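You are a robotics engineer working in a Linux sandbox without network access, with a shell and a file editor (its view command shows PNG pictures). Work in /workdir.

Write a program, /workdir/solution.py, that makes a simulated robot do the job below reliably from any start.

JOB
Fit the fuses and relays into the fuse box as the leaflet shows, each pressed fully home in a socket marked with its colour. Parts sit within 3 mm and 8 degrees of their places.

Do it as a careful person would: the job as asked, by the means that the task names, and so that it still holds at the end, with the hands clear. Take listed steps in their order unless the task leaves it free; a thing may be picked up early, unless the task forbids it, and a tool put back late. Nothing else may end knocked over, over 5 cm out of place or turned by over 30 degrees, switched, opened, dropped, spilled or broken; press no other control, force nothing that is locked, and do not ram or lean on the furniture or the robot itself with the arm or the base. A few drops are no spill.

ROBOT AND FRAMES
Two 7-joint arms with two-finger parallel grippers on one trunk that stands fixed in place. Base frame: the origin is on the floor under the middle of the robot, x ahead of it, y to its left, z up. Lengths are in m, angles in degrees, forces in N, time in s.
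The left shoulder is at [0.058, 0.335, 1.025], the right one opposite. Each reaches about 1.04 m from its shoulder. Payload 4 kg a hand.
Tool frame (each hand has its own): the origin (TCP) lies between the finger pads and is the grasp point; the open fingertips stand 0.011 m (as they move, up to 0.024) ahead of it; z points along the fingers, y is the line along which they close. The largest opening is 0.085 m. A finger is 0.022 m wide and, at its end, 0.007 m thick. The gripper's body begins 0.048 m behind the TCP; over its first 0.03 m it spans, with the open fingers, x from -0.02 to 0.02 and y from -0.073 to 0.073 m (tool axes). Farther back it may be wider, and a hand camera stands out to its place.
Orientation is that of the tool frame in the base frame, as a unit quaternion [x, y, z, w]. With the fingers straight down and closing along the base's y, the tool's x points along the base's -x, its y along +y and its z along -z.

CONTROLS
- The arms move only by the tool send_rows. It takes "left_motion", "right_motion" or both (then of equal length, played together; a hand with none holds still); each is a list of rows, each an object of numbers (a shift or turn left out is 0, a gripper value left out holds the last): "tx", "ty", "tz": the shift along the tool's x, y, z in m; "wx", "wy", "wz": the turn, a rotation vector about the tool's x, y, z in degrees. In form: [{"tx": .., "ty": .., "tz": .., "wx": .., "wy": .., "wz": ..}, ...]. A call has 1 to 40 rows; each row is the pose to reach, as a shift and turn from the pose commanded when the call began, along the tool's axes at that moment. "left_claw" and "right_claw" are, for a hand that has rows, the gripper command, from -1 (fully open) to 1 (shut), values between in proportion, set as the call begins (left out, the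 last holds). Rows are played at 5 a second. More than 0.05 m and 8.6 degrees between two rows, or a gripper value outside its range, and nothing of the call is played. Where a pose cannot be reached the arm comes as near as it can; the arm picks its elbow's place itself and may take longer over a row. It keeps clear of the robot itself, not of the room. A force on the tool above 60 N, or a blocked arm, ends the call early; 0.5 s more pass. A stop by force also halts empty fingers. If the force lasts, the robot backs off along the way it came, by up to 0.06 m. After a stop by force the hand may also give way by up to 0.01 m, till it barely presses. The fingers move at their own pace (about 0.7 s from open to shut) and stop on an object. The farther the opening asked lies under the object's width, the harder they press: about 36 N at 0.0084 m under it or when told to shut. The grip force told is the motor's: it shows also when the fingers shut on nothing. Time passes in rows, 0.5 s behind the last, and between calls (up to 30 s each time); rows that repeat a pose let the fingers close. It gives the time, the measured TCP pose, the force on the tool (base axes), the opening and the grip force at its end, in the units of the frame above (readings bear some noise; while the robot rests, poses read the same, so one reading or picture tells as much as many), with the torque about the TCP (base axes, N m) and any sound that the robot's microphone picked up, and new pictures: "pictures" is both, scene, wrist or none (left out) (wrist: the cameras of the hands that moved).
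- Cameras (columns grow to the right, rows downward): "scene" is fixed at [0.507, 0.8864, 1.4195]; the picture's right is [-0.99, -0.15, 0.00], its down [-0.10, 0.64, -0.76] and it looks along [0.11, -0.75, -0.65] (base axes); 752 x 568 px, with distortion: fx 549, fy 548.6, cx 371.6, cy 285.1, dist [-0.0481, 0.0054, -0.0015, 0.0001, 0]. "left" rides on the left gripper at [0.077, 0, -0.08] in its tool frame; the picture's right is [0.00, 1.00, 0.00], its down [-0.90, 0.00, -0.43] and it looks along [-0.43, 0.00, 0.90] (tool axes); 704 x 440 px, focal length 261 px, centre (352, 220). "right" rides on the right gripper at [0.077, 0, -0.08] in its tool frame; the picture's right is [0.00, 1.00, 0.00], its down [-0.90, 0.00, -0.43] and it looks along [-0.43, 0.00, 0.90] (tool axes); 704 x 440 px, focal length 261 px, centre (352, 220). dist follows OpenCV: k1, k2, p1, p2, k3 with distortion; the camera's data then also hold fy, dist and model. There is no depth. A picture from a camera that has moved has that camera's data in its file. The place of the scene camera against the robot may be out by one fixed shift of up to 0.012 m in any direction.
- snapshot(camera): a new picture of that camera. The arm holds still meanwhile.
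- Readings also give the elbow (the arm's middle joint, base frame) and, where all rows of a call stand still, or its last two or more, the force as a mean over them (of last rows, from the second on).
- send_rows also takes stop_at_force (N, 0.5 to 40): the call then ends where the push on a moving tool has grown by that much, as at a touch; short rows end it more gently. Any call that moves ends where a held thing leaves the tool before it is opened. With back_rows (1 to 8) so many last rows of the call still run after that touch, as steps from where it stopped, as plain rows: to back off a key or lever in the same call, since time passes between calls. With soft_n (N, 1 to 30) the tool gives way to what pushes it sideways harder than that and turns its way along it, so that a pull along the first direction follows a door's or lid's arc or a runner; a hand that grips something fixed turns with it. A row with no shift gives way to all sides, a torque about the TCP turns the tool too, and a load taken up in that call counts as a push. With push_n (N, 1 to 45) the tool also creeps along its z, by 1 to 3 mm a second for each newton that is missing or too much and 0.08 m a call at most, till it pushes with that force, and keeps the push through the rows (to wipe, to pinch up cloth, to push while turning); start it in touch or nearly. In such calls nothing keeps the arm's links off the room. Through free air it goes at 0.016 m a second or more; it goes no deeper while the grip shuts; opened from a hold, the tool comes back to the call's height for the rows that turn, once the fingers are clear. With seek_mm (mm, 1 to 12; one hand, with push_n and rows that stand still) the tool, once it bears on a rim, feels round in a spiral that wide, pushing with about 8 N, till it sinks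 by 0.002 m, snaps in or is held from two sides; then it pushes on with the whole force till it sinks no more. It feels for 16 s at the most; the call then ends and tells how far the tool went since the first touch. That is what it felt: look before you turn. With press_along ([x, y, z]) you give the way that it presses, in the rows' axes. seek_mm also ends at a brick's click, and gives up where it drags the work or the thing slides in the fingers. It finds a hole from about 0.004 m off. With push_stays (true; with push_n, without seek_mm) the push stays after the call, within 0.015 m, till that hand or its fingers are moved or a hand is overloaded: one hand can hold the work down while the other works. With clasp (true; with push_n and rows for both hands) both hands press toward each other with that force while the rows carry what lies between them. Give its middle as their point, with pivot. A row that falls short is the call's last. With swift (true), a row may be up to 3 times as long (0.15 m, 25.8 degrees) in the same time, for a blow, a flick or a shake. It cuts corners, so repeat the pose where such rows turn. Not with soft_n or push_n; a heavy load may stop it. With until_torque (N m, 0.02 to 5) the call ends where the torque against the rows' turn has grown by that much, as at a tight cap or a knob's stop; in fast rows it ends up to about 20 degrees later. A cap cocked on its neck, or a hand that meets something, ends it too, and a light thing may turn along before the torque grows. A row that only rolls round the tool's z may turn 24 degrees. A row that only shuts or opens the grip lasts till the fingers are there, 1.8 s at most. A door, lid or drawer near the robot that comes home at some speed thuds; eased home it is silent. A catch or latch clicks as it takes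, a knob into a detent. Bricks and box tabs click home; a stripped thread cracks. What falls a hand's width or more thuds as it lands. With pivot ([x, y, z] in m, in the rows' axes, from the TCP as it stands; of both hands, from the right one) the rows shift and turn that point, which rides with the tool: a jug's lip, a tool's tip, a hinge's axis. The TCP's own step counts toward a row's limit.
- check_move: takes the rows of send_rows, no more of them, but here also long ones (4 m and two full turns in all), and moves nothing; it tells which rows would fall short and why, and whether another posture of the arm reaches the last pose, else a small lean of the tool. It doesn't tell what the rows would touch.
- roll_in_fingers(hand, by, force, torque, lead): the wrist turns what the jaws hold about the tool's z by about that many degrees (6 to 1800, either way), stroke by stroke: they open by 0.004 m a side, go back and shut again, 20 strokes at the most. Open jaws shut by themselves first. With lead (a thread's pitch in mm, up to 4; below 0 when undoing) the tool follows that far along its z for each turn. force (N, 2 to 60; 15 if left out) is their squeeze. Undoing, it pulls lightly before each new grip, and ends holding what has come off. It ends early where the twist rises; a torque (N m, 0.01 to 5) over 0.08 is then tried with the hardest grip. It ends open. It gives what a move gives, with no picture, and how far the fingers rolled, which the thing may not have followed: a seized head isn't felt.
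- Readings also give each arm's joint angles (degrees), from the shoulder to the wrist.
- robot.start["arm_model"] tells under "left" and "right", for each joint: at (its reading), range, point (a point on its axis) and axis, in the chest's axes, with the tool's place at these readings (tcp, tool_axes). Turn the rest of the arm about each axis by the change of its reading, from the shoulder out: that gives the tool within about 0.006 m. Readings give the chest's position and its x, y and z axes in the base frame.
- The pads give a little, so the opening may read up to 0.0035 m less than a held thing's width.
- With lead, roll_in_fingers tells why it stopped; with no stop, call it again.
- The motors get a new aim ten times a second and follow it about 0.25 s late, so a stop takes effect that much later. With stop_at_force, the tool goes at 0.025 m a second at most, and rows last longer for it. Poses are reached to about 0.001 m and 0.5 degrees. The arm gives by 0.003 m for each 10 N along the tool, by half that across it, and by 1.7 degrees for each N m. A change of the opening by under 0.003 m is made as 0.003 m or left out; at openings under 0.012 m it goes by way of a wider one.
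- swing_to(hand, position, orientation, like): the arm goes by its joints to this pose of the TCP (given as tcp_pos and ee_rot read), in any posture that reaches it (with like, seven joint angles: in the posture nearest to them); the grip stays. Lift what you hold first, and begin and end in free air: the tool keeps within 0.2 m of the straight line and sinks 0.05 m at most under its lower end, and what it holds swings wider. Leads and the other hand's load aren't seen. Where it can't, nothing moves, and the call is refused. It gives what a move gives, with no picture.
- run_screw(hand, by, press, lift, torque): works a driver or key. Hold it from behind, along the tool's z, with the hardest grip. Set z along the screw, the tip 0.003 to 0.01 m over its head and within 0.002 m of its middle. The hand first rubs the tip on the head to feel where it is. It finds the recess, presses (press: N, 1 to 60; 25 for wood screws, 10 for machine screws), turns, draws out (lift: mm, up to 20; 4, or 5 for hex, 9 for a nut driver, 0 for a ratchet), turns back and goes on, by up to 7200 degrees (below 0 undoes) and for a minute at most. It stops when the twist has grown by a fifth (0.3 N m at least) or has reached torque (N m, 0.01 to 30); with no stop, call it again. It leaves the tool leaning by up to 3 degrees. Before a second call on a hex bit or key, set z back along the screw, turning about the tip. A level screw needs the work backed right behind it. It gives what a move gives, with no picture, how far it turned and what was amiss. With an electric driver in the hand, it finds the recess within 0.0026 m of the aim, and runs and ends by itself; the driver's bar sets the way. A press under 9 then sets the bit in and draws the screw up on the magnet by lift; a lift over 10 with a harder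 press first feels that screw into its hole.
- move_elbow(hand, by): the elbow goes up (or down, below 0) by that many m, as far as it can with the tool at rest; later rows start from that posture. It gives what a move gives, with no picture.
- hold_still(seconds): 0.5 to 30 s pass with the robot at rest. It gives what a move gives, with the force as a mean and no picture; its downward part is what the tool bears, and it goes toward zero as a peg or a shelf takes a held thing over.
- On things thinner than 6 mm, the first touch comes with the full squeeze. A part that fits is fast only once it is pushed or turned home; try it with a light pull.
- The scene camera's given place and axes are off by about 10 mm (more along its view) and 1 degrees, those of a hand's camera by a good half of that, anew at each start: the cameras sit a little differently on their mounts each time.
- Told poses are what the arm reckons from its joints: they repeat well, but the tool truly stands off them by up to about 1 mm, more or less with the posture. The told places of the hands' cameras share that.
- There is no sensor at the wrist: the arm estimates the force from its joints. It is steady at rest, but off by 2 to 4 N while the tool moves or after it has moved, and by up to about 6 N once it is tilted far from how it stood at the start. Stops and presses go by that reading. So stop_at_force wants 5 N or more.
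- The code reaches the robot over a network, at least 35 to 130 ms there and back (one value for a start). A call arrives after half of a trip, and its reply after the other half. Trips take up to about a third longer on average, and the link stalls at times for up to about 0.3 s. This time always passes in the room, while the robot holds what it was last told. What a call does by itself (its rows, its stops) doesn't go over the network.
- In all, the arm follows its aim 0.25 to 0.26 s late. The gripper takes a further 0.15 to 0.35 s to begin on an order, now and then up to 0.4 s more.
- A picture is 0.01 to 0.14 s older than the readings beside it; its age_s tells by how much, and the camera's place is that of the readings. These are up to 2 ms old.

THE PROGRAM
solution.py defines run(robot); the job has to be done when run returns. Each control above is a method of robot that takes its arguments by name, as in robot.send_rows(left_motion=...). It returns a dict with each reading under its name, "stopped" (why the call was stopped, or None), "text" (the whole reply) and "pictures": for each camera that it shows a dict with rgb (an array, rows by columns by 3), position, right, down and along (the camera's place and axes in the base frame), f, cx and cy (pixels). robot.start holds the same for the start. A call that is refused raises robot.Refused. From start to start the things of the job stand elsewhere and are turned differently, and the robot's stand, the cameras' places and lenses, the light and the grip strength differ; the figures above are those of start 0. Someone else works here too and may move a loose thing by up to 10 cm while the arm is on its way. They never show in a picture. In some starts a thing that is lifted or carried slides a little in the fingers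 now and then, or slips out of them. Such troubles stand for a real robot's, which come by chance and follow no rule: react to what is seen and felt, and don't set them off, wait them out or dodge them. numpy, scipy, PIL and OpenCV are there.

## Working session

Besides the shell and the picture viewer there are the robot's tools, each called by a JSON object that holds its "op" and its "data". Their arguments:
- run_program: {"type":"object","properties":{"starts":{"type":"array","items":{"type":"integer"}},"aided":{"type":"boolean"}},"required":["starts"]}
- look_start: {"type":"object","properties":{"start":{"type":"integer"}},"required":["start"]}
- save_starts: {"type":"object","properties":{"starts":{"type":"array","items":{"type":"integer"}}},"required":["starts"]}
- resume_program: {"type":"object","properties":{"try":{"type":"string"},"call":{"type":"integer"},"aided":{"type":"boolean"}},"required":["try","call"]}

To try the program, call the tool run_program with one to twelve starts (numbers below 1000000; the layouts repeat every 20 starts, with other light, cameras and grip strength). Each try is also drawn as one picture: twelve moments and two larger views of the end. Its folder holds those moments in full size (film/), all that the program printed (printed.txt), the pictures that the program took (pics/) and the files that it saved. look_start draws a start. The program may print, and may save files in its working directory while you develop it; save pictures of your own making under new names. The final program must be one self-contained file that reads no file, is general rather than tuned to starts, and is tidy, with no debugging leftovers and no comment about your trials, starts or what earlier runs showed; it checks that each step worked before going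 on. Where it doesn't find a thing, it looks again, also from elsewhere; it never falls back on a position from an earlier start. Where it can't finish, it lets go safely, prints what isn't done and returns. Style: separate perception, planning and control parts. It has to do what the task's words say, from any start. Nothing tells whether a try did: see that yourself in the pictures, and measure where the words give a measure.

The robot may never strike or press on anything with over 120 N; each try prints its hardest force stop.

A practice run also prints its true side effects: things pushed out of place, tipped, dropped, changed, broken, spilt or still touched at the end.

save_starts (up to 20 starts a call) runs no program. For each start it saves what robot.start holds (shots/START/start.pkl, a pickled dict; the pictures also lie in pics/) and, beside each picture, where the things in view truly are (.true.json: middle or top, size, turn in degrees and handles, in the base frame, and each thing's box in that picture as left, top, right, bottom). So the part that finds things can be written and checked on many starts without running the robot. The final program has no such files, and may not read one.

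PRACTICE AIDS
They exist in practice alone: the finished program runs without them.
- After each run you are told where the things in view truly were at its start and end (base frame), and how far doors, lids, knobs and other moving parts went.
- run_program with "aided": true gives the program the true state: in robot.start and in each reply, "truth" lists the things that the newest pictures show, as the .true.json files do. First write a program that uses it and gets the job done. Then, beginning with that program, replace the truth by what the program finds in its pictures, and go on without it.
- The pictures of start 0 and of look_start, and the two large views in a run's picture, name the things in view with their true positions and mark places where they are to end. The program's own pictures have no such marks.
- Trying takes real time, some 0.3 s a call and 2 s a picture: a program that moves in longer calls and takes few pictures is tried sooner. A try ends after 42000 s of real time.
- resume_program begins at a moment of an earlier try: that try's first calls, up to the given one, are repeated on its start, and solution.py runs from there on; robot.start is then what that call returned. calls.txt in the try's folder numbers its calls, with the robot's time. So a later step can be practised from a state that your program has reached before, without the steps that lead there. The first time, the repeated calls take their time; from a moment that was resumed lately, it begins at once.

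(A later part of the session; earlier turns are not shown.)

```bash
cd /workdir && cat dev/src/a_model.py dev/src/b_box.py
```

```text
"""Fit the fuses and relays into the fuse box, in the leaflet's order.

Each part is found with the hand cameras, taken by its edges with the hand held low, stood on its
blades, aimed at its socket while the other hand's camera watches, and pushed until it snaps home.
A part that cannot be taken that way where it lies is first laid down on a free spot of the tray.

The file has four parts: models, perception, planning and control.
"""
import itertools
from dataclasses import dataclass
from functools import cached_property, lru_cache

import cv2
import numpy as np
from scipy.optimize import least_squares, linear_sum_assignment
from scipy.spatial.transform import Rotation

# ======================================================================================
# Models: poses, parts, the box on its tray, the gripper
# ======================================================================================

MM = 0.001
UP = np.array([0.0, 0.0, 1.0])
HANDS = {"left": 1, "right": -1}
NO_POINTS = np.empty((0, 3))


def unit(v):
    v = np.asarray(v, float)
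    return v / np.maximum(np.linalg.norm(v, axis=-1, keepdims=True), 1e-12)


def turn(rotvec):
    """Rotation matrices of rotation vectors (radians), of any leading shape."""
    rotvec = np.asarray(rotvec, float)
    return Rotation.from_rotvec(rotvec.reshape(-1, 3)).as_matrix().reshape(rotvec.shape[:-1] + (3, 3))


def turn_of(rot):
    """Rotation vectors (radians) of rotation matrices."""
    return Rotation.from_matrix(rot.reshape(-1, 3, 3)).as_rotvec().reshape(rot.shape[:-1])


def about(axis, degrees):
    return turn(np.radians(degrees)[..., None] * np.asarray(axis, float))


def pose(rot=np.eye(3), place=(0, 0, 0)):
    """4 x 4 poses from rotations and places, broadcast against each other."""
    rot, place = np.asarray(rot, float), np.asarray(place, float)
    out = np.zeros(np.broadcast_shapes(rot.shape[:-2], place.shape[:-1]) + (4, 4))
    out[..., :3, :3], out[..., :3, 3], out[..., 3, 3] = rot, place, 1
    return out


def inverse(frame):
    rot = np.swapaxes(frame[..., :3, :3], -1, -2)
    return pose(rot, -(rot @ frame[..., :3, 3:])[..., 0])


def apply(frame, points):
    """Points (n x 3) carried by one pose or by each of many."""
    return points @ np.swapaxes(frame[..., :3, :3], -1, -2) + frame[..., None, :3, 3]


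def shifted(frame, by):
    return pose(frame[..., :3, :3], frame[..., :3, 3] + by)


def raised(frame, height):
    return shifted(frame, height * UP)


def gap_between(a, b):
    """Distance (m) and angle (degrees) between two poses."""
    return (np.linalg.norm(a[:3, 3] - b[:3, 3]),
            np.degrees(np.linalg.norm(turn_of(a[:3, :3].T @ b[:3, :3]))))


def tool_axes(heading, tilt, camera_up=True):
    """Tool leaning from straight down by tilt toward heading (degrees), its camera above or below."""
    down = np.diag([1.0, -1.0, -1.0]) if camera_up else np.diag([-1.0, 1.0, -1.0])
    return about(UP, heading) @ about([0, -1, 0], tilt) @ down


@dataclass(frozen=True)
class Block:
    """A cuboid along the axes of its frame."""
    low: tuple
    high: tuple

    @classmethod
    def mm(cls, xs, ys, zs):
        spans = np.sort(np.array([xs, ys, zs], float)) * MM
        return cls(tuple(spans[:, 0]), tuple(spans[:, 1]))

    @property
    def corners(self):
        return np.array(list(itertools.product(*zip(self.low, self.high))))

    def holds(self, points, margin=0.0):
        return ((points > np.subtract(self.low, margin)) & (points < np.add(self.high, margin))).all(-1)


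@dataclass
class Taper:
    """A solid between two rectangles, with its corners in the order of a block's."""
    corners: np.ndarray

    @classmethod
    def mm(cls, *ends):
        """Each end: half the width along x, the span along y, and z."""
        return cls(MM * np.array([[side * ends[k][0], ends[k][1][j], ends[k][2]]
                                  for side in (-1, 1) for j in (0, 1) for k in (0, 1)]))


def skin(solids, step):
    """Points on the surfaces of blocks and tapers, about step apart."""
    clouds = []
    for solid in solids:
        corners = solid.corners.reshape(2, 2, 2, 3)
        counts = [int(np.linalg.norm(np.diff(corners, axis=a), axis=-1).max() / step) + 2 for a in range(3)]
        shares = np.stack(np.meshgrid(*(np.linspace(0, 1, count) for count in counts)), -1).reshape(-1, 3)
        shares = shares[((shares == 0) | (shares == 1)).any(1)]
        clouds.append(np.einsum("ni,nj,nk,ijkc->nc", *np.stack([1 - shares.T, shares.T], -1), corners))
    return np.vstack(clouds)


@dataclass(frozen=True)
class Kind:
    """A sort of part. Its frame: origin in the middle of the body, x toward the blades, y across them."""
    name: str
    body: Block
    blades: tuple
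    nubs: tuple
    collar: tuple
    turns: int

    @property
    def half(self):
        return np.array(self.body.high)

    @property
    def tip(self):
        return self.blades[0].high[0]

    @property
    def plug(self):
        """The cuboid round all the blades."""
        corners = np.vstack([b.corners for b in self.blades])
        return Block(tuple(corners.min(0)), tuple(corners.max(0)))

    @property
    def symmetries(self):
        return pose(about([1, 0, 0], np.arange(self.turns) * 360.0 / self.turns))


def fuse_kind(name, half, tip, blade_span, nub_tip, collar):
    x, y, z = half
    return Kind(name, Block.mm((-x, x), (-y, y), (-z, z)),
                tuple(Block.mm((x, tip), np.multiply(s, blade_span), (-0.4, 0.4)) for s in (1, -1)),
                (Block.mm((x, nub_tip), (-blade_span[0], blade_span[0]), (-0.8, 0.8)),),
                tuple(np.multiply(collar, MM)), 2)


SMALL = fuse_kind("fuse", (6.15, 9.5, 2.5), 12.85, (2.1, 7.4), 11.5, (10.5, 4.4, 7.7))
LARGE = fuse_kind("large fuse", (10.7, 14.1, 4.5), 23.4, (3.7, 11.8), 21.0, (15.4, 5.8, 13.4))
RELAY = Kind("relay", Block.mm((-13.1, 13.1), (-13.9, 13.9), (-13.9, 13.9)),
             tuple(Block.mm((13.1, 24.6), *spans) for s in (1, -1)
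                   for spans in (((-3.2, 3.2), (7.1 * s, 8.3 * s)), ((7.1 * s, 8.3 * s), (-3.2, 3.2)))),
             (), (14.55 * MM, 14.55 * MM, 12.5 * MM), 4)
KINDS = (RELAY, LARGE, SMALL)


@dataclass(eq=False)
class Socket:
    """A socket in the box frame: origin in the middle of the box's top, x away from the robot, z up."""
    kind: Kind
    colour: str
    place: tuple
    label: tuple
    step: int
    filled: bool = False

    def __str__(self):
        return f"{self.colour} {self.kind.name} (step {self.step})"

    @property
    def seat(self):
        """Pose of a part that is home."""
        blades_down = np.array([[0, 1, 0], [0, 0, -1], [-1, 0, 0]])
        return pose(blades_down, [*self.place, self.kind.collar[2] + self.kind.half[0]])

    @property
    def collar(self):
        (x, y), (hx, hy, top) = self.place, self.kind.collar
        return Block((x - hx, y - hy, 0.0), (x + hx, y + hy, top))

    @property
    def part_block(self):
        """The body of a part that is home."""
        corners = apply(self.seat, self.kind.body.corners)
        return Block(tuple(corners.min(0)), tuple(corners.max(0)))

    @property
    def bright_blocks(self):
        """The label, and the fitted part or else the mouth with its contacts."""
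        (x, y, hx, hy), collar = self.label, self.collar
        mouth = Block((*collar.low[:2], collar.high[2]), collar.high)
        return [Block((x - hx, y - hy, 0.0), (x + hx, y + hy, 0.0)), self.part_block if self.filled else mouth]


def box_blocks(sockets):
    """What stands on the box."""
    return [socket.collar for socket in sockets] + [socket.part_block for socket in sockets if socket.filled]


def leaflet_sockets():
    """The sockets in the leaflet's order, each with its label (middle and half sizes)."""
    rows = [(RELAY, colour, (53.8, y), (33.0, y, hx, hy), 2)
            for colour, y, hx, hy in (("purple", -90, 3.9, 12.0), ("yellow", -30, 4.85, 10.1),
                                      ("green", 30, 4.3, 9.9), ("grey", 90, 4.7, 12.15))]
    rows += [(LARGE, colour, (x, y), (x - 6.05, y + 15.05 * side, 4.75, 7.77), 3)
             for colour, x, y, side in (("red", 1.9, -56.2, 1), ("orange", -48.1, -56.2, 1),
                                        ("orange", 1.9, -86.2, -1), ("blue", -48.1, -86.2, -1))]
    for step, x, colours in ((4, -4.3, "yellow tan green red blue"), (5, -50.4, "green yellow tan blue red")):
        for y, colour in zip(-4.15 + 26.07 * np.arange(5), colours.split()):
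            rows.append((SMALL, colour, (x, y), (x - 18.1, y, 4.77, 5.53 if colour == "tan" else 7.8), step))
    return [Socket(kind, colour, tuple(np.multiply(place, MM)), tuple(np.multiply(label, MM)), step)
            for kind, colour, place, label, step in rows]


@dataclass(eq=False)
class Part:
    """A loose part: its pose in the box frame, how well it was seen, and its paint."""
    kind: Kind
    frame: np.ndarray
    quality: float
    paint: complex
    colour: str = ""

    def __str__(self):
        return f"{self.colour} {self.kind.name}"

    @property
    def place(self):
        return self.frame[:3, 3]

    def overlaps(self, other):
        """Whether the two could not both be where they were seen."""
        for a, b in ((self, other), (other, self)):
            core = np.vstack([0.55 * a.kind.body.corners, np.zeros(3)])
            points = apply(inverse(b.frame) @ a.frame, core)
            if b.kind.body.holds(points).any() or b.kind.plug.holds(points, 2 * MM)[-1]:
                return True
        return False


TABLE_Z, FLOOR_Z = -44 * MM, -39 * MM
TRAY = Block.mm((-159, 180.5), (-419, 419), (-44, -39))
RIMS = [Block.mm(xs, ys, (-44, -31)) for xs, ys in (((-159, -155.6), (-419, 419)), ((177, 180.5), (-419, 419)),
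                                                    ((-159, 180.5), (415.8, 419)), ((-159, 180.5), (-419, -415.8)))]
RAILS = ([Block.mm((x - 2.7, x + 2.7), (184.6, 364.7), (-39, -30)) for x in (40.3, 31.9, -19.6, -28.1, -79.6, -88.2)]
         + [Block.mm((x - 2.7, x + 2.7), (-385, -180), (-39, z))
            for x, z in ((14.7, -25.8), (-10, -25.8), (-72.4, -24.6), (-82.9, -24.6))])
PLATE = Block.mm((-94, 98), (-140, 140), (-39, -31))
HOUSING = Block.mm((-80, 84), (-121.5, 121.5), (-34, 0))
FITTINGS = ([Block.mm((x - 5, x + 5), (y - 5, y + 5), (-34, -28)) for x in (-53, 57) for y in (-130, 130)]
            + [Block.mm((82, 97), (y - 12, y + 12), (-34, -7)) for y in (-60, 60)])
BEHIND_BOX = Block.mm((84, 200), (-165, 165), (-44, 60))
WORK_AREA = Block.mm((-215, 200), (-680, 680), (-44, 60))

FULL_OPENING = 0.0853
CAMERA_IN_TOOL = pose(np.array([[0, 1, 0], [-0.903, 0, -0.4296], [-0.4296, 0, 0.903]]).T, [0.077, 0, -0.08])
HAND_BODY = [Block.mm((-20, 20), (-40, 40), (-95, -55)), Block.mm((-37, 37), (-22, 22), (-230, -92)),
             Block.mm((-24, 24), (-38, 38), (-230, -92)), Block.mm((-53, -30), (-21, 21), (-119, -80)),
             Block.mm((56, 89), (-21, 21), (-113, -80)), Block.mm((37, 73), (-46, 46), (-180, -120)),
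             Block.mm((-44, 44), (-44, 44), (-350, -230))]


def fingertip_z(opening):
    """How far the fingertips stand ahead of the TCP; the fingers swing on links."""
    return np.sqrt(0.0575 ** 2 - (0.037 - (FULL_OPENING - opening) / 2) ** 2) - 0.033


def finger_solids(opening):
    """The pads with their backs, and the links that carry them."""
    y, z, shut = opening / 2 / MM, fingertip_z(opening) / MM, 1 - opening / FULL_OPENING
    knee_y, knee_z = 62.1 - 6.7 * shut ** 2, 24 * shut - 87.6
    pads, links = [], []
    for s in (1, -1):
        def span(inner, outer):
            return s * inner, s * outer
        pads += [Block.mm((-11, 11), span(y, y + 7), (z - 37.5, z)),
                 Block.mm((-7.5, 7.5), span(y + 7, y + 12.5), (z - 42, z - 5))]
        links += [Taper.mm((13.5, span(y + 7, y + 14), z - 37), (13.5, span(y + 7, y + 31), z - 46)),
                  Taper.mm((13.5, span(y + 13, y + 31), z - 46), (13.5, span(knee_y - 7, knee_y + 8), knee_z)),
                  Taper.mm((17, span(y, y + 13), z - 39), (19.5, span(7, 24), -83)),
                  Block.mm((-14, 14), span(25, knee_y + 7), (-94, knee_z + 6))]
    return pads, links


# ======================================================================================
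# Perception: pictures, the box, the cameras' mounts
# ======================================================================================

def nudged(frame, by):
    """The frame moved by a shift and a turn (six numbers) along its own axes."""
    return frame @ pose(turn(by[..., 3:]), by[..., :3])


def sample(image, pixels):
    """The image's values at pixel places of any leading shape."""
    flat = np.asarray(pixels, np.float32).reshape(-1, 2)
    grid = np.pad(flat, ((0, -len(flat) % 512 + 512), (0, 0))).reshape(-1, 512, 2)
    values = cv2.remap(image, grid, None, cv2.INTER_LINEAR, borderMode=cv2.BORDER_REPLICATE)
    return values.reshape((-1,) + image.shape[2:])[:len(flat)].reshape(pixels.shape[:-1] + image.shape[2:])


class View:
    """A hand camera's picture. camera is its pose in the box frame; free marks what the robot does not hide."""

    def __init__(self, picture, camera):
        self.camera, self.focal = camera, picture["f"]
        self.centre = np.array([picture["cx"], picture["cy"]]) - 0.5
        self.rgb = picture["rgb"]
        self.colour = cv2.GaussianBlur(self.rgb.astype(np.float32), (0, 0), 0.6)
        self.light = self.colour.max(2)
        self.unhide()

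    def unhide(self):
        self.free = np.pad(np.ones(np.subtract(self.light.shape, 6), np.float32), 3)

    @cached_property
    def grain(self):
        """The direction of the colour edges near each pixel, as a vector at twice their angle."""
        dx, dy = (cv2.Sobel(self.colour, cv2.CV_32F, *order, scale=1 / 8) for order in ((1, 0), (0, 1)))
        doubled = np.stack([(dx * dx - dy * dy).sum(2), 2 * (dx * dy).sum(2)], -1)
        return cv2.GaussianBlur(doubled / ((dx * dx + dy * dy).sum(2)[..., None] + 12 ** 2), (0, 0), 1.2)

    @cached_property
    def white(self):
        """The colour cast, taken from the grey tray."""
        spots = np.array(list(itertools.product(np.linspace(-0.14, 0.16, 16), np.linspace(-0.4, 0.4, 41), [FLOOR_Z])))
        values = sample(self.colour, self.project(spots[self.sees(spots)]))
        values = values[(values.min(1) > 50) & (values.max(1) < 235)]
        return np.median(values / values.mean(1, keepdims=True), 0) if len(values) > 10 else np.ones(3)

    def project(self, points, camera=None):
        """Pixel places of points; those behind the camera land far outside the picture."""
        camera = self.camera if camera is None else camera
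        local = (points - camera[:3, 3]) @ camera[:3, :3]
        return local[..., :2] * self.focal / np.maximum(local[..., 2:], 1e-4) + self.centre

    def on_level(self, pixels, z):
        """The points at height z that the pixels show."""
        rays = np.concatenate([(pixels - self.centre) / self.focal, np.ones(np.shape(pixels)[:-1] + (1,))], -1)
        rays = rays @ self.camera[:3, :3].T
        return self.camera[:3, 3] + rays * (z - self.camera[2, 3]) / np.minimum(rays[..., 2:], -1e-6)

    def sees(self, points):
        return sample(self.free, self.project(points)) > 0.99

    def silhouette(self, blocks, frame=np.eye(4), margin=0):
        """The pixels that the blocks cover."""
        mask = np.zeros(self.light.shape, np.uint8)
        for block in blocks:
            corners = apply(frame, block.corners)
            if ((corners - self.camera[:3, 3]) @ self.camera[:3, 2]).min() > 0.002:
                cv2.fillConvexPoly(mask, cv2.convexHull(np.int32(self.project(corners) * 8)), 1, shift=3)
        return cv2.dilate(mask, np.ones((2 * margin + 1,) * 2, np.uint8)) > 0

    def hide(self, blocks, frame, margin):
        self.free[self.silhouette(blocks, frame, margin)] = 0

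    def hide_spheres(self, middles, radii):
        depths = (middles - self.camera[:3, 3]) @ self.camera[:3, 2]
        for pixel, depth, radius in zip(self.project(middles), depths, radii):
            if depth > radius:
                size = radius / depth * np.hypot(self.focal, np.linalg.norm(pixel - self.centre))
                cv2.circle(self.free, tuple(int(c) for c in pixel), int(size), 0, -1)


class Outline:
    """Points along straight edges of a model, each with a neighbour along the edge and one toward its dark side."""

    def __init__(self, edges, count):
        start, end, dark = (np.array(column, float) for column in zip(*edges))
        share = np.linspace(0.17, 0.83, count)[:, None, None]
        self.points = (start + share * (end - start)).reshape(-1, 3)
        self.ahead = self.points + 0.1 * MM * np.tile(unit(end - start), (count, 1))
        self.aside = self.points + 0.1 * MM * np.tile(dark, (count, 1))

    def find(self, view, camera, reach):
        """The edges as seen within reach (pixels) of where the camera pose (model frame) puts them."""
        pixels = view.project(self.points, camera)
        along = unit(view.project(self.ahead, camera) - pixels)
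        across = along[:, ::-1] * [-1, 1]
        across *= np.sign(((view.project(self.aside, camera) - pixels) * across).sum(1, keepdims=True))
        steps = np.arange(-reach - 0.75, reach + 0.8, 0.25)
        lines = pixels[:, None] + steps[:, None] * across[:, None]
        profile = np.mean([sample(view.light, lines + side * along[:, None]) for side in (-1, 0, 1)], 0)
        drop, steps = profile[:, :-6] - profile[:, 6:], steps[3:-3]
        offset, strength = peak(drop * np.exp(-0.5 * (steps / reach) ** 2), drop, steps)
        keep = strength > 12
        return Edges(view, self.points[keep], (pixels + offset[:, None] * across)[keep], across[keep])


def peak(ranking, values, steps):
    """Place (between steps) and height of the peak of values that ranks first, along the last axis."""
    index = np.clip(ranking.argmax(-1), 1, len(steps) - 2)
    before, top, after = (np.take_along_axis(values, index[..., None] + k, -1)[..., 0] for k in (-1, 0, 1))
    between = np.clip(0.5 * (before - after) / np.minimum(before - 2 * top + after, -1e-6), -1, 1)
    return steps[index] + between * (steps[1] - steps[0]), top


@dataclass
class Edges:
    """Model points with the pixel lines on which they were seen."""
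    view: View
    points: np.ndarray
    pixels: np.ndarray
    across: np.ndarray

    def misses(self, camera):
        return ((self.view.project(self.points, camera) - self.pixels) * self.across).sum(1)

    def only(self, keep):
        return Edges(self.view, self.points[keep], self.pixels[keep], self.across[keep])


def label_edges(socket):
    x, y, hx, hy = socket.label
    return ([((x + s * hx, y - hy, 0), (x + s * hx, y + hy, 0), (s, 0, 0)) for s in (1, -1)]
            + [((x - hx, y + s * hy, 0), (x + hx, y + s * hy, 0), (0, s, 0)) for s in (1, -1)])


LABELS = Outline([edge for socket in leaflet_sockets() for edge in label_edges(socket)], 4)


def pad_outline(opening):
    """The edges of the finger pads that stand dark against whatever the hand's camera looks at."""
    y, z, x = opening / 2, fingertip_z(opening), 11 * MM
    return Outline([edge for s in (1, -1) for edge in (((x, s * y, z), (-x, s * y, z), (0, s, 0)),
                                                       ((-x, s * y, z), (-x, s * y, z - 0.03), (1, 0, 0)))], 8)


def in_line_of_sight(eye, points, blocks):
    """Which points no block hides from the eye."""
    low, high = (np.array(side)[:, None] for side in zip(*((b.low, b.high) for b in blocks)))
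    ray = points - eye
    ends = np.stack([low - eye, high - eye]) / np.where(np.abs(ray) < 1e-9, 1e-9, ray)
    enter, leave = ends.min(0).max(-1), ends.max(0).min(-1)
    return ~((enter < leave) & (enter < 0.999) & (leave > 0)).any(0)


def search_box(view, heights, yaws):
    """The pose (in the view's frame) at which the pattern of labels matches best, and how well."""
    cell, half = 2 * MM, np.array([0.078, 0.116])
    pattern = np.zeros(np.int32(2 * half / cell * 4), np.float32)
    for socket in leaflet_sockets():
        middle, size = np.split(np.array(socket.label), 2)
        (x0, y0), (x1, y1) = np.int32(np.round((half + [middle - size, middle + size]) / cell * 4))
        pattern[x0:x1, y0:y1] = 1
    pattern = cv2.GaussianBlur(cv2.resize(pattern, None, fx=0.25, fy=0.25, interpolation=cv2.INTER_AREA), (0, 0), 0.8)
    middle = view.on_level(view.centre, 0.0)
    xs, ys = np.arange(-0.25, 0.25, cell), np.arange(-0.36, 0.36, cell)
    grid = np.stack(np.meshgrid(xs, ys, [0.0], indexing="ij"), -1)[:, :, 0]
    best = (-1.0, None)
    for z, yaw in itertools.product(heights, yaws):
        plane = pose(about(UP, yaw), middle + z * UP)
        flat = sample(view.light, view.project(grid, inverse(plane) @ view.camera))
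        flat = flat - cv2.GaussianBlur(flat, (0, 0), 6)
        _, score, _, (j, i) = cv2.minMaxLoc(cv2.matchTemplate(flat, pattern, cv2.TM_CCOEFF_NORMED))
        if score > best[0]:
            best = (score, plane @ pose(place=[*(np.array([xs[i], ys[j]]) + half - cell / 2), 0]))
    return best[1], best[0]


def fit_to_labels(view, blocks, reaches=(4, 2.5, 1.5), trust=2 * MM):
    """Sets the view's camera pose by the labels that it shows. Returns their edges, or None if too few match."""
    guess, move = view.camera, np.zeros(6)
    doubt = np.array([1, 1, 1, 3, 3, 3]) * trust
    shown = view.sees(LABELS.points) & in_line_of_sight(guess[:3, 3], LABELS.points, blocks)
    for reach in reaches:
        edges = LABELS.find(view, nudged(guess, move), reach)
        edges = edges.only(view.sees(edges.points) & in_line_of_sight(guess[:3, 3], edges.points, blocks))
        if len(edges.points) < 25:
            return None
        move = least_squares(lambda m: np.r_[edges.misses(nudged(guess, m)), 0.5 * m / doubt], move,
                             loss="cauchy", f_scale=reach / 5, x_scale=doubt).x
    close = np.abs(edges.misses(nudged(guess, move))) < 0.7
    if close.sum() < max(25, 0.4 * shown.sum()):
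        return None
    view.camera = nudged(guess, move)
    return edges.only(close)


@dataclass
class Sight:
    """Label edges seen from a told tool pose. leverage: how errors of the joints move the tool, along its axes."""
    told: np.ndarray
    leverage: np.ndarray
    edges: Edges


class Calibration:
    """What one arm has learnt from the labels: its camera's mount, its base in the box frame and its joints' errors."""

    DOUBT = np.repeat([0.03, 0.02, 0.03, 0.02, 0.002], [3, 3, 3, 3, 7])

    def __init__(self, base):
        self.guessed_base, self.state, self.spread = base, np.zeros(19), np.diag(self.DOUBT ** 2)

    def frames(self, state=None):
        """The mount and the base."""
        state = self.state if state is None else state
        return nudged(CAMERA_IN_TOOL, state[:6]), nudged(np.eye(4), state[6:12]) @ self.guessed_base

    def tool(self, told, leverage, state=None):
        state = self.state if state is None else state
        return self.frames(state)[1] @ nudged(told, leverage @ state[12:])

    def allow_for_creep(self, by):
        """The tray is loose, so the box may have slid or turned on the table since it was last seen."""
        self.spread[[6, 7, 11], [6, 7, 11]] += np.square([by, by, 2 * by])

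    def learn(self, sights, opening=None):
        """Takes in new sights. With an opening, the pads in the same pictures also pin the mount down."""
        before, prior, pads = self.state, np.linalg.cholesky(np.linalg.inv(self.spread)).T, []

        def misses(state):
            mount, base = self.frames(state)
            pixels = np.concatenate([sight.edges.misses(self.tool(sight.told, sight.leverage, state) @ mount)
                                     for sight in sights] + [2 * edges.misses(mount) for edges in pads])
            return np.r_[0.3 * pixels / (1 + 4 * pixels ** 2) ** 0.25, prior @ (state - before), base[2, :2] / 0.002]

        for reach in (6, 3, 2, None) if opening else (None,):
            fit = least_squares(misses, self.state, x_scale=self.DOUBT)
            self.state, self.spread = fit.x, np.linalg.inv(fit.jac.T @ fit.jac)
            if reach:
                pads = [pad_outline(opening).find(sight.edges.view, self.frames()[0], reach) for sight in sights]
```

```bash
cd /workdir && cat dev/src/c_parts.py
```

```text
# ======================================================================================
# Perception: the parts
# ======================================================================================

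class Shape:
    """The edges of a kind of part, to be matched with pictures in many poses at once.

    Upright blades mirror the dark box and cannot be seen, so they may be left out.
    """

    def __init__(self, kind, blades):
        self.kind, half, axes, edges = kind, kind.half, np.eye(3), []
        for a, b, c in ((0, 1, 2), (1, 2, 0), (2, 0, 1)):
            for sb, sc in itertools.product((1, -1), repeat=2):
                middle, way = sb * half[b] * axes[b] + sc * half[c] * axes[c], half[a] * axes[a]
                edges.append((middle - way, middle + way, b + 3 * (sb < 0), c + 3 * (sc < 0)))
        for plate in blades + kind.nubs:
            low, high = np.array(plate.low), np.array(plate.high)
            thin = np.argmin(high - low)
            low[thin] = high[thin] = (low[thin] + high[thin]) / 2
            root_a, tip_a, tip_b, root_b = low, [high[0], *low[1:]], high, [low[0], *high[1:]]
            sides = [(root_a, tip_a), (root_b, tip_b)] if plate in blades else []
            edges += [(np.array(start), np.array(end), 6, 7) for start, end in [(tip_a, tip_b), *sides]]
        rows, spacing = [], np.linalg.norm(half) / 3.6
        for start, end, *faces in edges:
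            length = np.linalg.norm(end - start)
            count = max(2, round(length / spacing))
            rows += [(start + share * (end - start), (end - start) / length, faces, length / count / MM)
                     for share in np.linspace(0.5, count - 0.5, count) / count * 0.9 + 0.05]
        self.points, self.ways, self.faces, self.lengths = (np.array(column) for column in zip(*rows))
        self.on_blades = self.faces[:, 0] == 6
        self.normals = np.vstack([axes, -axes])
        self.narrow = np.tile([2 * np.delete(half, a).min() for a in range(3)], 2)

    def facing(self, eyes):
        """For eyes in the part's frame: the narrow side of each face as an angle, below zero for back faces."""
        sights = eyes[:, None] - self.normals * self.kind.half
        return (sights * self.normals).sum(-1) / (sights ** 2).sum(-1) * self.narrow

    def project(self, frames, view):
        """Points (box frame), pixels, directions across the edges, and the edge length that each point shows."""
        eyes = apply(inverse(frames), view.camera[None, :3, 3])[:, 0]
        shown = np.hstack([self.facing(eyes) * view.focal > 2, np.tile([True, False], (len(frames), 1))])
        weight = np.array([0.0, 1.0, 0.5])[shown[:, self.faces].sum(-1)] * self.lengths
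        ray = self.points[self.on_blades] - eyes[:, None]
        ends = (np.array([-1, 1])[:, None, None, None] * self.kind.half - eyes[:, None]) / (ray + 1e-12)
        weight[:, self.on_blades] *= ends.min(0).max(-1) > np.minimum(ends.max(0).min(-1), 1)
        points = apply(frames, self.points)
        pixels = view.project(points)
        along = view.project(apply(frames, self.points + MM * self.ways)) - pixels
        depth = np.maximum((points - view.camera[:3, 3]) @ view.camera[:3, 2], MM)
        weight *= np.minimum(np.linalg.norm(along, axis=-1) * depth / view.focal / MM, 1)
        weight *= sample(view.free, pixels) > 0.99
        return points, pixels, unit(along)[..., ::-1] * [-1, 1], weight

    def rough_scores(self, frames, shifts, views):
        """A score with a wide basin for each pose and shift: how well the pictures' edges line up with the model's."""
        total = np.zeros((len(frames), len(shifts)))
        for view in views:
            _, pixels, across, weight = self.project(frames, view)
            moves = np.float32(view.project(frames[0, :3, 3] + shifts) - view.project(frames[0, :3, 3]))
            which, point = np.nonzero(weight > 0)
            u, v = across[which, point].T
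            grain = sample(view.grain, np.float32(pixels[which, point])[:, None] + moves)
            doubled = np.float32(np.stack([u * u - v * v, 2 * u * v], 1) * weight[which, point, None])
            np.add.at(total, which, (grain @ doubled[..., None])[..., 0])
        return total

    def match(self, frames, view, reach):
        """For each edge point: how far the nearest colour edge lies across it, and how clear that edge is."""
        points, pixels, across, weight = self.project(frames, view)
        used = weight > 0
        steps = np.arange(-reach - 1.25, reach + 1.3, 0.5)
        lines, along = pixels[used][:, None] + steps[:, None] * across[used][:, None], across[used][:, ::-1] * [-1, 1]
        profile = sample(view.colour, lines + 0.8 * along[:, None]) + sample(view.colour, lines - 0.8 * along[:, None])
        rise, steps = np.linalg.norm(profile[:, 3:] - profile[:, :-3], axis=-1) / 2, steps[1:-2] + 0.25
        tops = np.pad((rise[:, 1:-1] >= rise[:, :-2]) & (rise[:, 1:-1] >= rise[:, 2:]), ((0, 0), (1, 1)))
        clear = tops * rise ** 2 / (rise ** 2 + 14 ** 2)
        ranking = clear * rise ** 0.25 * np.exp(-0.5 * (steps / reach) ** 2)
        offsets, clarity = np.zeros((2,) + weight.shape)
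        offsets[used] = peak(ranking, rise, steps)[0]
        clarity[used] = np.take_along_axis(clear, ranking.argmax(1)[:, None], 1)[:, 0]
        return points, across, weight, offsets, clarity

    def refine(self, frames, views, doubt, reaches=(4, 3, 2, 1.5), axes=np.eye(3)):
        """Poses moved onto the edges. doubt: how far each may be off, as shifts and turns along the axes."""
        guess, frames = frames, frames.copy()
        spread = np.kron(np.eye(2), axes) / np.asarray(doubt)[..., None, :]
        prior = spread @ np.swapaxes(spread, -1, -2)
        for reach in reaches:
            slopes, wanted, trust = [], [], []
            for view in views:
                points, across, weight, offsets, clarity = self.match(frames, view, reach)
                local = (points - view.camera[:3, 3]) @ view.camera[:3, :3]
                depth = np.maximum(local[..., 2:], MM)
                slope = np.concatenate([across, -(across * local[..., :2]).sum(-1, keepdims=True) / depth], -1)
                slope = (slope * view.focal / depth) @ view.camera[:3, :3].T
                slopes.append(np.concatenate([slope, np.cross(points - frames[:, None, :3, 3], slope)], -1))
                wanted.append(offsets)
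                trust.append(weight / self.lengths.max() * clarity)
            slopes, wanted, trust = (np.concatenate(each, 1) for each in (slopes, wanted, trust))
            drift = np.hstack([frames[:, :3, 3] - guess[:, :3, 3],
                               turn_of(frames[:, :3, :3] @ guess[:, :3, :3].transpose(0, 2, 1))])[..., None]
            move = np.zeros((len(frames), 6, 1))
            for _ in range(4):
                left = wanted - (slopes @ move)[..., 0]
                weighed = slopes.transpose(0, 2, 1) * (trust / (1 + (3 * left / reach) ** 2))[:, None]
                move = np.linalg.solve(weighed @ slopes + prior, weighed @ wanted[..., None] - prior @ drift)
            frames = pose(turn(move[:, 3:, 0]) @ frames[:, :3, :3], frames[:, :3, 3] + move[:, :3, 0])
        return frames

    def scores(self, frames, views):
        """Edge length (mm, per view) that the pictures confirm, less what they deny; and the share confirmed."""
        confirmed, shown = np.zeros((2, len(frames)))
        for view in views:
            _, _, weight, offsets, clarity = self.match(frames, view, 2)
            confirmed += (weight * clarity * np.exp(-0.5 * (offsets / 0.9) ** 2)).sum(1)
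            shown += weight.sum(1)
        return (confirmed - 0.4 * shown) / len(views), confirmed / (shown + 12)

    def face_pixels(self, frame, view):
        """Pixels spread over each face of the body that the view shows well."""
        shown = self.facing(apply(inverse(frame), view.camera[None, :3, 3]))[0] * view.focal > 4
        grid = np.array(list(itertools.product(np.linspace(-0.65, 0.65, 4), repeat=2)))
        faces = [np.insert(grid, i % 3, 1 - 2 * (i // 3), axis=1) * self.kind.half for i in np.flatnonzero(shown)]
        faces = [view.project(apply(frame, face)) for face in faces]
        return [pixels[sample(view.free, pixels) > 0.99] for pixels in faces]


SHAPES = {kind: Shape(kind, kind.blades) for kind in KINDS}
BODIES = {kind: Shape(kind, ()) for kind in KINDS}
LOOSE = np.array([6 * MM] * 3 + [0.3] * 3)
LEVEL = np.array([6 * MM, 6 * MM, 0.15 * MM, 0.005, 0.005, 0.3])
HELD = np.array([2 * MM, 0.5 * MM, 2 * MM, 0.005, 0.02, 0.005])
SWUNG = np.array([2 * MM, 0.5 * MM, 2 * MM, 0.005, 0.08, 0.005])
SEATED = np.array([0.2 * MM, 0.2 * MM, 2 * MM, 0.01, 0.01, 0.01])


def tones(rgb):
    """Lightness and two colour differences, all little changed by shade."""
    r, g, b = np.moveaxis(rgb, -1, 0)
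    total = r + g + b + 90
    return np.stack([0.4 * np.log(total), 2.4 * (r - g) / total, 2.4 * ((r + g) / 2 - b) / total], -1)


def oddity(view, sockets):
    """How much each pixel of a view from above differs from both its row and its column, from 0 to 1.

    Rails, rims, grain and table edges all run along one of the two, so little but the parts is left.
    On the black box, whatever is bright and not a label, a contact or a fitted part is odd.
    """
    image, free = tones(cv2.GaussianBlur(view.colour, (0, 0), 1.0))[::2, ::2], view.free[::2, ::2]
    step, taps = round(0.95 / (view.camera[2, 3] - FLOOR_Z)), 8
    (height, width), pad = free.shape, step * taps
    wide = np.pad(np.where(free[..., None] > 0, image, np.nan), ((pad, pad), (pad, pad), (0, 0)), constant_values=np.nan)
    differences = []
    for down, right in ((0, step), (step, 0)):
        line = np.sort(np.stack([wide[pad + k * down:][:height, pad + k * right:][:, :width]
                                 for k in range(-taps, taps + 1)], -1), -1)
        median = np.take_along_axis(line, np.isfinite(line).sum(-1, keepdims=True) // 2, -1)[..., 0]
        differences.append(np.linalg.norm(image - median, axis=-1))
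    odd = cv2.resize(np.float32(np.nan_to_num(np.minimum(*differences))), view.free.shape[::-1])
    odd = odd / (odd + 0.07)
    box = view.silhouette([HOUSING, *FITTINGS, *box_blocks(sockets)], margin=2)
    if (box * view.free).any():
        black = np.median(view.light[box * view.free > 0])
        odd[box] = np.clip((view.light[box] - 1.4 * black - 35) / 50, 0, 0.9)
        odd[view.silhouette(FITTINGS + [block for socket in sockets for block in socket.bright_blocks], margin=2)] = 0
    return odd * view.free


def ground_z(points):
    on_tray = ((points[..., :2] > TRAY.low[:2]) & (points[..., :2] < TRAY.high[:2])).all(-1)
    on_box = ((points[..., :2] > HOUSING.low[:2]) & (points[..., :2] < HOUSING.high[:2])).all(-1)
    return np.where(on_box, 0.0, np.where(on_tray, FLOOR_Z, TABLE_Z))


def rest_height(kind, rot):
    """How high the middle of a part so turned lies over its lowest point."""
    return -(rot[..., 2, :] @ np.vstack([kind.body.corners, kind.plug.corners]).T).min(-1)


def attitudes(kind):
    """How a part may lie: flat, on its blades, on its head, leaning, on its side."""
    pitches = (0, 90, -90) if kind is RELAY else (0, 90, -90, -45)
    return [about([0, 1, 0], pitch) for pitch in pitches] + ([] if kind is RELAY else [about([1, 0, 0], 90)])


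def levelled(kind, frames):
    """The nearest poses that rest squarely on the ground."""
    tops = np.argmax(np.abs(frames[:, 2, :3]), 1)
    ups = frames[np.arange(len(frames)), :3, tops]
    ups = ups * np.sign(ups[:, 2:])
    rot = turn(unit(np.cross(ups, UP)) * np.arccos(np.clip(ups[:, 2:], -1, 1))) @ frames[:, :3, :3]
    return pose(rot, np.column_stack([frames[:, :2, 3], ground_z(frames[:, :3, 3]) + rest_height(kind, rot)]))


def settle(kind, frames, views, reaches=(3, 2, 1.5)):
    """The best of the poses after fitting, with its scores; one that rests squarely is preferred."""
    shape = SHAPES[kind]
    loose = shape.refine(frames, views, LOOSE, reaches)
    frames = np.concatenate([shape.refine(levelled(kind, np.concatenate([frames, loose])), views, LEVEL, reaches), loose])
    scores, shares = shape.scores(frames, views)
    lowest = frames[:, 2, 3] - rest_height(kind, frames[:, :3, :3]) - TABLE_Z
    scores[-len(loose):] -= 0.12 * np.abs(scores[-len(loose):]) + 2 + np.maximum(-lowest[-len(loose):] / MM - 2, 0) * 5
    scores -= 14 * np.maximum(frames[:, 2, 0], 0)
    best = scores.argmax()
    square = levelled(kind, frames[best, None])[0]
    distance, angle = gap_between(frames[best], square)
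    return square if distance < 2.5 * MM and angle < 6 else frames[best], scores[best], shares[best]


def fit_part(kind, spot, views):
    """The pose in which a part of this kind near the spot best explains the views, with its scores."""
    shape, steps = SHAPES[kind], round(kind.tip / 0.0036)
    shifts = np.array(list(itertools.product(range(-steps, steps + 1), range(-steps, steps + 1), [0]))) * 2.8 * MM
    chosen = []
    for lying in attitudes(kind):
        span = 360 if abs(lying[2, 0]) < 0.9 else 360 / kind.turns
        frames = pose(about(UP, np.arange(0, span, 15.0)) @ lying, [*spot[:2], ground_z(spot) + rest_height(kind, lying)])
        rough = shape.rough_scores(frames, shifts, views)
        turns = np.argsort(-rough.max(1))[:5 if not chosen else 2]
        chosen.append(shifted(frames[turns], shifts[rough[turns].argmax(1)]))
    frames = shape.refine(np.concatenate(chosen), views, LOOSE * [1, 1, 0.3, 0.3, 0.3, 1], (4, 3, 2))
    best = frames[np.argsort(-shape.scores(frames, views)[0])[:2]]
    flips = [np.eye(3), about(UP, 180)] + ([about(axis, s) for axis in (UP, [0, 1, 0]) for s in (90, -90)]
                                           if kind is RELAY else [])
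    return settle(kind, (best[:, None] @ pose(np.array(flips))).reshape(-1, 4, 4), views)


def paint(kind, frame, views):
    """The body's colour as a complex number: hue as its angle, saturation as its size.

    Glare and overexposure only ever bleach, so the most saturated pixels tell the most.
    """
    found = []
    for view in views:
        inside = cv2.erode(np.uint8(view.silhouette([kind.body], frame)), np.ones((3, 3), np.uint8)) * view.free > 0
        values = view.colour[inside]
        values = values[(values.max(1) < 243) & (values.max(1) > 30)] / view.white
        if len(values) > 12:
            r, g, b = values.T
            chroma = (r - (g + b) / 2 + 0.866j * (g - b)) / (values.max(1) + 12)
            found.append(chroma[np.abs(chroma) >= np.percentile(np.abs(chroma), 50)])
    means = sorted((np.median(some.real) + 1j * np.median(some.imag) for some in found), key=abs)
    return np.mean(means[-2:]) if means else 0j


PAINTS = {SMALL: {"red": (2, 0.7), "tan": (35, 0.41), "yellow": (50, 0.59), "green": (132, 0.53), "blue": (-147, 0.6)},
          LARGE: {"red": (2, 0.76), "orange": (24, 0.72), "blue": (-142, 0.65)},
          RELAY: {"purple": (-101, 0.51), "yellow": (44, 0.74), "green": (133, 0.53), "grey": (0, 0.0)}}


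def colour_cost(kind, colour, seen):
    """How unlike the named colour the seen paint is; about 1 is ordinary."""
    hue, saturation = PAINTS[kind][colour]
    if not saturation:
        return (abs(seen) / 0.15) ** 2
    return (np.degrees(np.angle(seen * np.exp(-1j * np.radians(hue)))) / 12) ** 2 + ((abs(seen) - saturation) / 0.17) ** 2


def likeness(kind, frame, views, odd):
    """How much the faces look like those of a part: evenly coloured and unlike the ground."""
    faces = [(view, pixels) for view in views for pixels in SHAPES[kind].face_pixels(frame, view) if len(pixels) > 7]
    if not faces:
        return 0.0
    colours = [sample(view.colour, pixels) for view, pixels in faces]
    even = np.mean([np.mean(np.linalg.norm(each - np.median(each, 0), axis=1) < 25) for each in colours])
    return min(even / 0.7, 1) * min(np.mean([sample(odd[view], pixels).mean() for view, pixels in faces]) / 0.5, 1)


def nearest_views(spot, views, blocks, count=4):
    around = spot + 0.008 * np.array([[1, 1, 0], [1, -1, 0], [-1, 1, 0], [-1, -1, 0]])
    showing = [view for view in views
               if (view.sees(around) & in_line_of_sight(view.camera[:3, 3], around, blocks)).sum() >= 3]
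    return sorted(showing, key=lambda view: np.linalg.norm(view.camera[:3, 3] - spot))[:count]


def find_parts(views, sockets, area, tries):
    """Fits a part at each spot of the area that stands out in the views from above, the most striking first."""
    xs, ys = (np.arange(low, high, 2 * MM) for low, high in zip(area.low[:2], area.high[:2]))
    grid = np.stack(np.meshgrid(xs, ys, [0.0], indexing="ij"), -1)[:, :, 0]
    grid[..., 2] = ground_z(grid)
    layers = [(grid + 0.005 * UP, 2.2), (grid + 0.018 * UP, 4.5)]
    odd = {view: oddity(view, sockets) for view in views}
    left = {view: image.copy() for view, image in odd.items()}
    pixels = [{view: np.float32(view.project(points)) for view in views} for points, _ in layers]
    counts = [sum(sample(view.free, layer[view]) for view in views) for layer in pixels]
    spent, parts, stale = np.zeros(grid.shape[:2], bool), [], True
    for _ in range(tries):
        if stale:
            maps = np.array([cv2.GaussianBlur(sum(sample(left[view], layer[view]) for view in views) / (count + 0.3),
                                              (0, 0), size) * (1 + size / 10)
                             for layer, count, (_, size) in zip(pixels, counts, layers)])
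        level, i, j = np.unravel_index(np.argmax(maps * ~spent), maps.shape)
        spot, stale = layers[level][0][i, j], False
        if maps[level, i, j] < 0.3:
            break
        spent |= np.linalg.norm(grid[..., :2] - spot[:2], axis=-1) < 0.011
        some = nearest_views(spot, views, [HOUSING])
        if len(some) < 2:
            continue
        fits = [(kind, *fit_part(kind, spot, some)) for kind in KINDS]
        dbg("seed", spot=spot, strength=maps[level, i, j], fits=[(f[2], f[3]) for f in fits], views=len(some))
        for kind, frame, score, share in fits:
            quality = share * (0.6 + 0.4 * likeness(kind, frame, some, odd))
            if quality > 0.45:
                parts.append((score * quality, Part(kind, frame, quality, paint(kind, frame, some))))
            if quality > 0.58 and score == max(fit[2] for fit in fits):
                stale = True
                for view in views:
                    left[view][view.silhouette([kind.body, kind.plug], frame, 3)] = 0
    kept = []
    for _, part in sorted(parts, key=lambda entry: -entry[0]):
        if not any(part.overlaps(other) for other in kept):
            kept.append(part)
    return kept


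def name_parts(finds, sockets):
    """The finds that best make up the parts for the open sockets, each given its colour."""
    wanted = [socket for socket in sockets if not socket.filled]
    costs = np.full((len(wanted), len(finds) + len(wanted)), 30.0)
    for (i, socket), (j, find) in itertools.product(enumerate(wanted), enumerate(finds)):
        fits = find.kind is socket.kind
        costs[i, j] = colour_cost(find.kind, socket.colour, find.paint) + 50 * (0.8 - find.quality) if fits else 99
    parts = []
    for i, j in zip(*linear_sum_assignment(costs)):
        if j < len(finds):
            finds[j].colour = wanted[i].colour
            parts.append(finds[j])
    return parts


def relocate(part, view):
    """Where a close view shows the part lying near its last place, and the share of its edges that confirm it."""
    shape, steps = SHAPES[part.kind], np.linspace(-6 * MM, 6 * MM, 9)
    shifts = np.array(list(itertools.product(steps, steps, [0.0])))
    frames = pose(about(UP, np.arange(-24, 25, 8.0)) @ part.frame[:3, :3], part.place)
    frames = shifted(frames, shifts[shape.rough_scores(frames, shifts, [view]).argmax(1)])
    frames = shape.refine(np.concatenate([part.frame[None], frames]), [view], LEVEL, (3, 2, 1.5))
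    scores, shares = shape.scores(frames, [view])
    return frames[scores.argmax()], shares[scores.argmax()]


def locate_held(kind, guess, tool, opening, views):
    """The pose of a part between the pads and the share of its edges that confirm it.

    The pads fix its sides, but it may have slid or swung between them.
    """
    pads, links = finger_solids(opening)
    for view in views:
        view.unhide()
        side = apply(inverse(tool), view.camera[None, :3, 3])[0, 1]
        if abs(side) > opening / 2:
            view.hide([solid for solid in pads + links if solid.corners[:, 1].mean() * side > 0], tool, 2)
    shape, axes, steps = BODIES[kind], tool[:3, :3], np.linspace(-6 * MM, 6 * MM, 9)
    shifts = np.array(list(itertools.product(steps, [0.0], steps))) @ axes.T
    swings = np.array([0, 0, 10, -10, 17, -17, 25, -25])
    frames = pose(about(axes[:, 1], swings) @ guess[:3, :3], guess[:3, 3])
    frames[1:] = shifted(frames[1:], shifts[shape.rough_scores(frames[1:], shifts, views).argmax(1)])
    frames = shape.refine(frames, views, np.where(swings[:, None] == 0, HELD, SWUNG), (3, 2, 1.5, 1.5), axes)
    scores, shares = shape.scores(frames, views)
    slid, swung = np.array([gap_between(guess, frame) for frame in frames]).T
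    dbg("held", scores=scores, shares=shares, slid=slid, swung=swung)
    best = np.argmax(np.where((swings == 0) | (swung > 8), scores / kind.half[1] * MM - 0.3 * (swings != 0) - 30 * slid, -9))
    return frames[best], shares[best]


def locate_seated(socket, views):
    """How high over its seat the views show a part standing in the socket, and the share of its edges that confirm it."""
    shape = BODIES[socket.kind]
    frames = shifted(socket.seat, np.arange(0, socket.kind.tip - socket.kind.half[0], 1.5 * MM)[:, None] * UP)
    frames = shape.refine(frames, views, SEATED, (2, 1.5))
    scores, shares = shape.scores(frames, views)
    return frames[scores.argmax(), 2, 3] - socket.seat[2, 3], shares[scores.argmax()]
```

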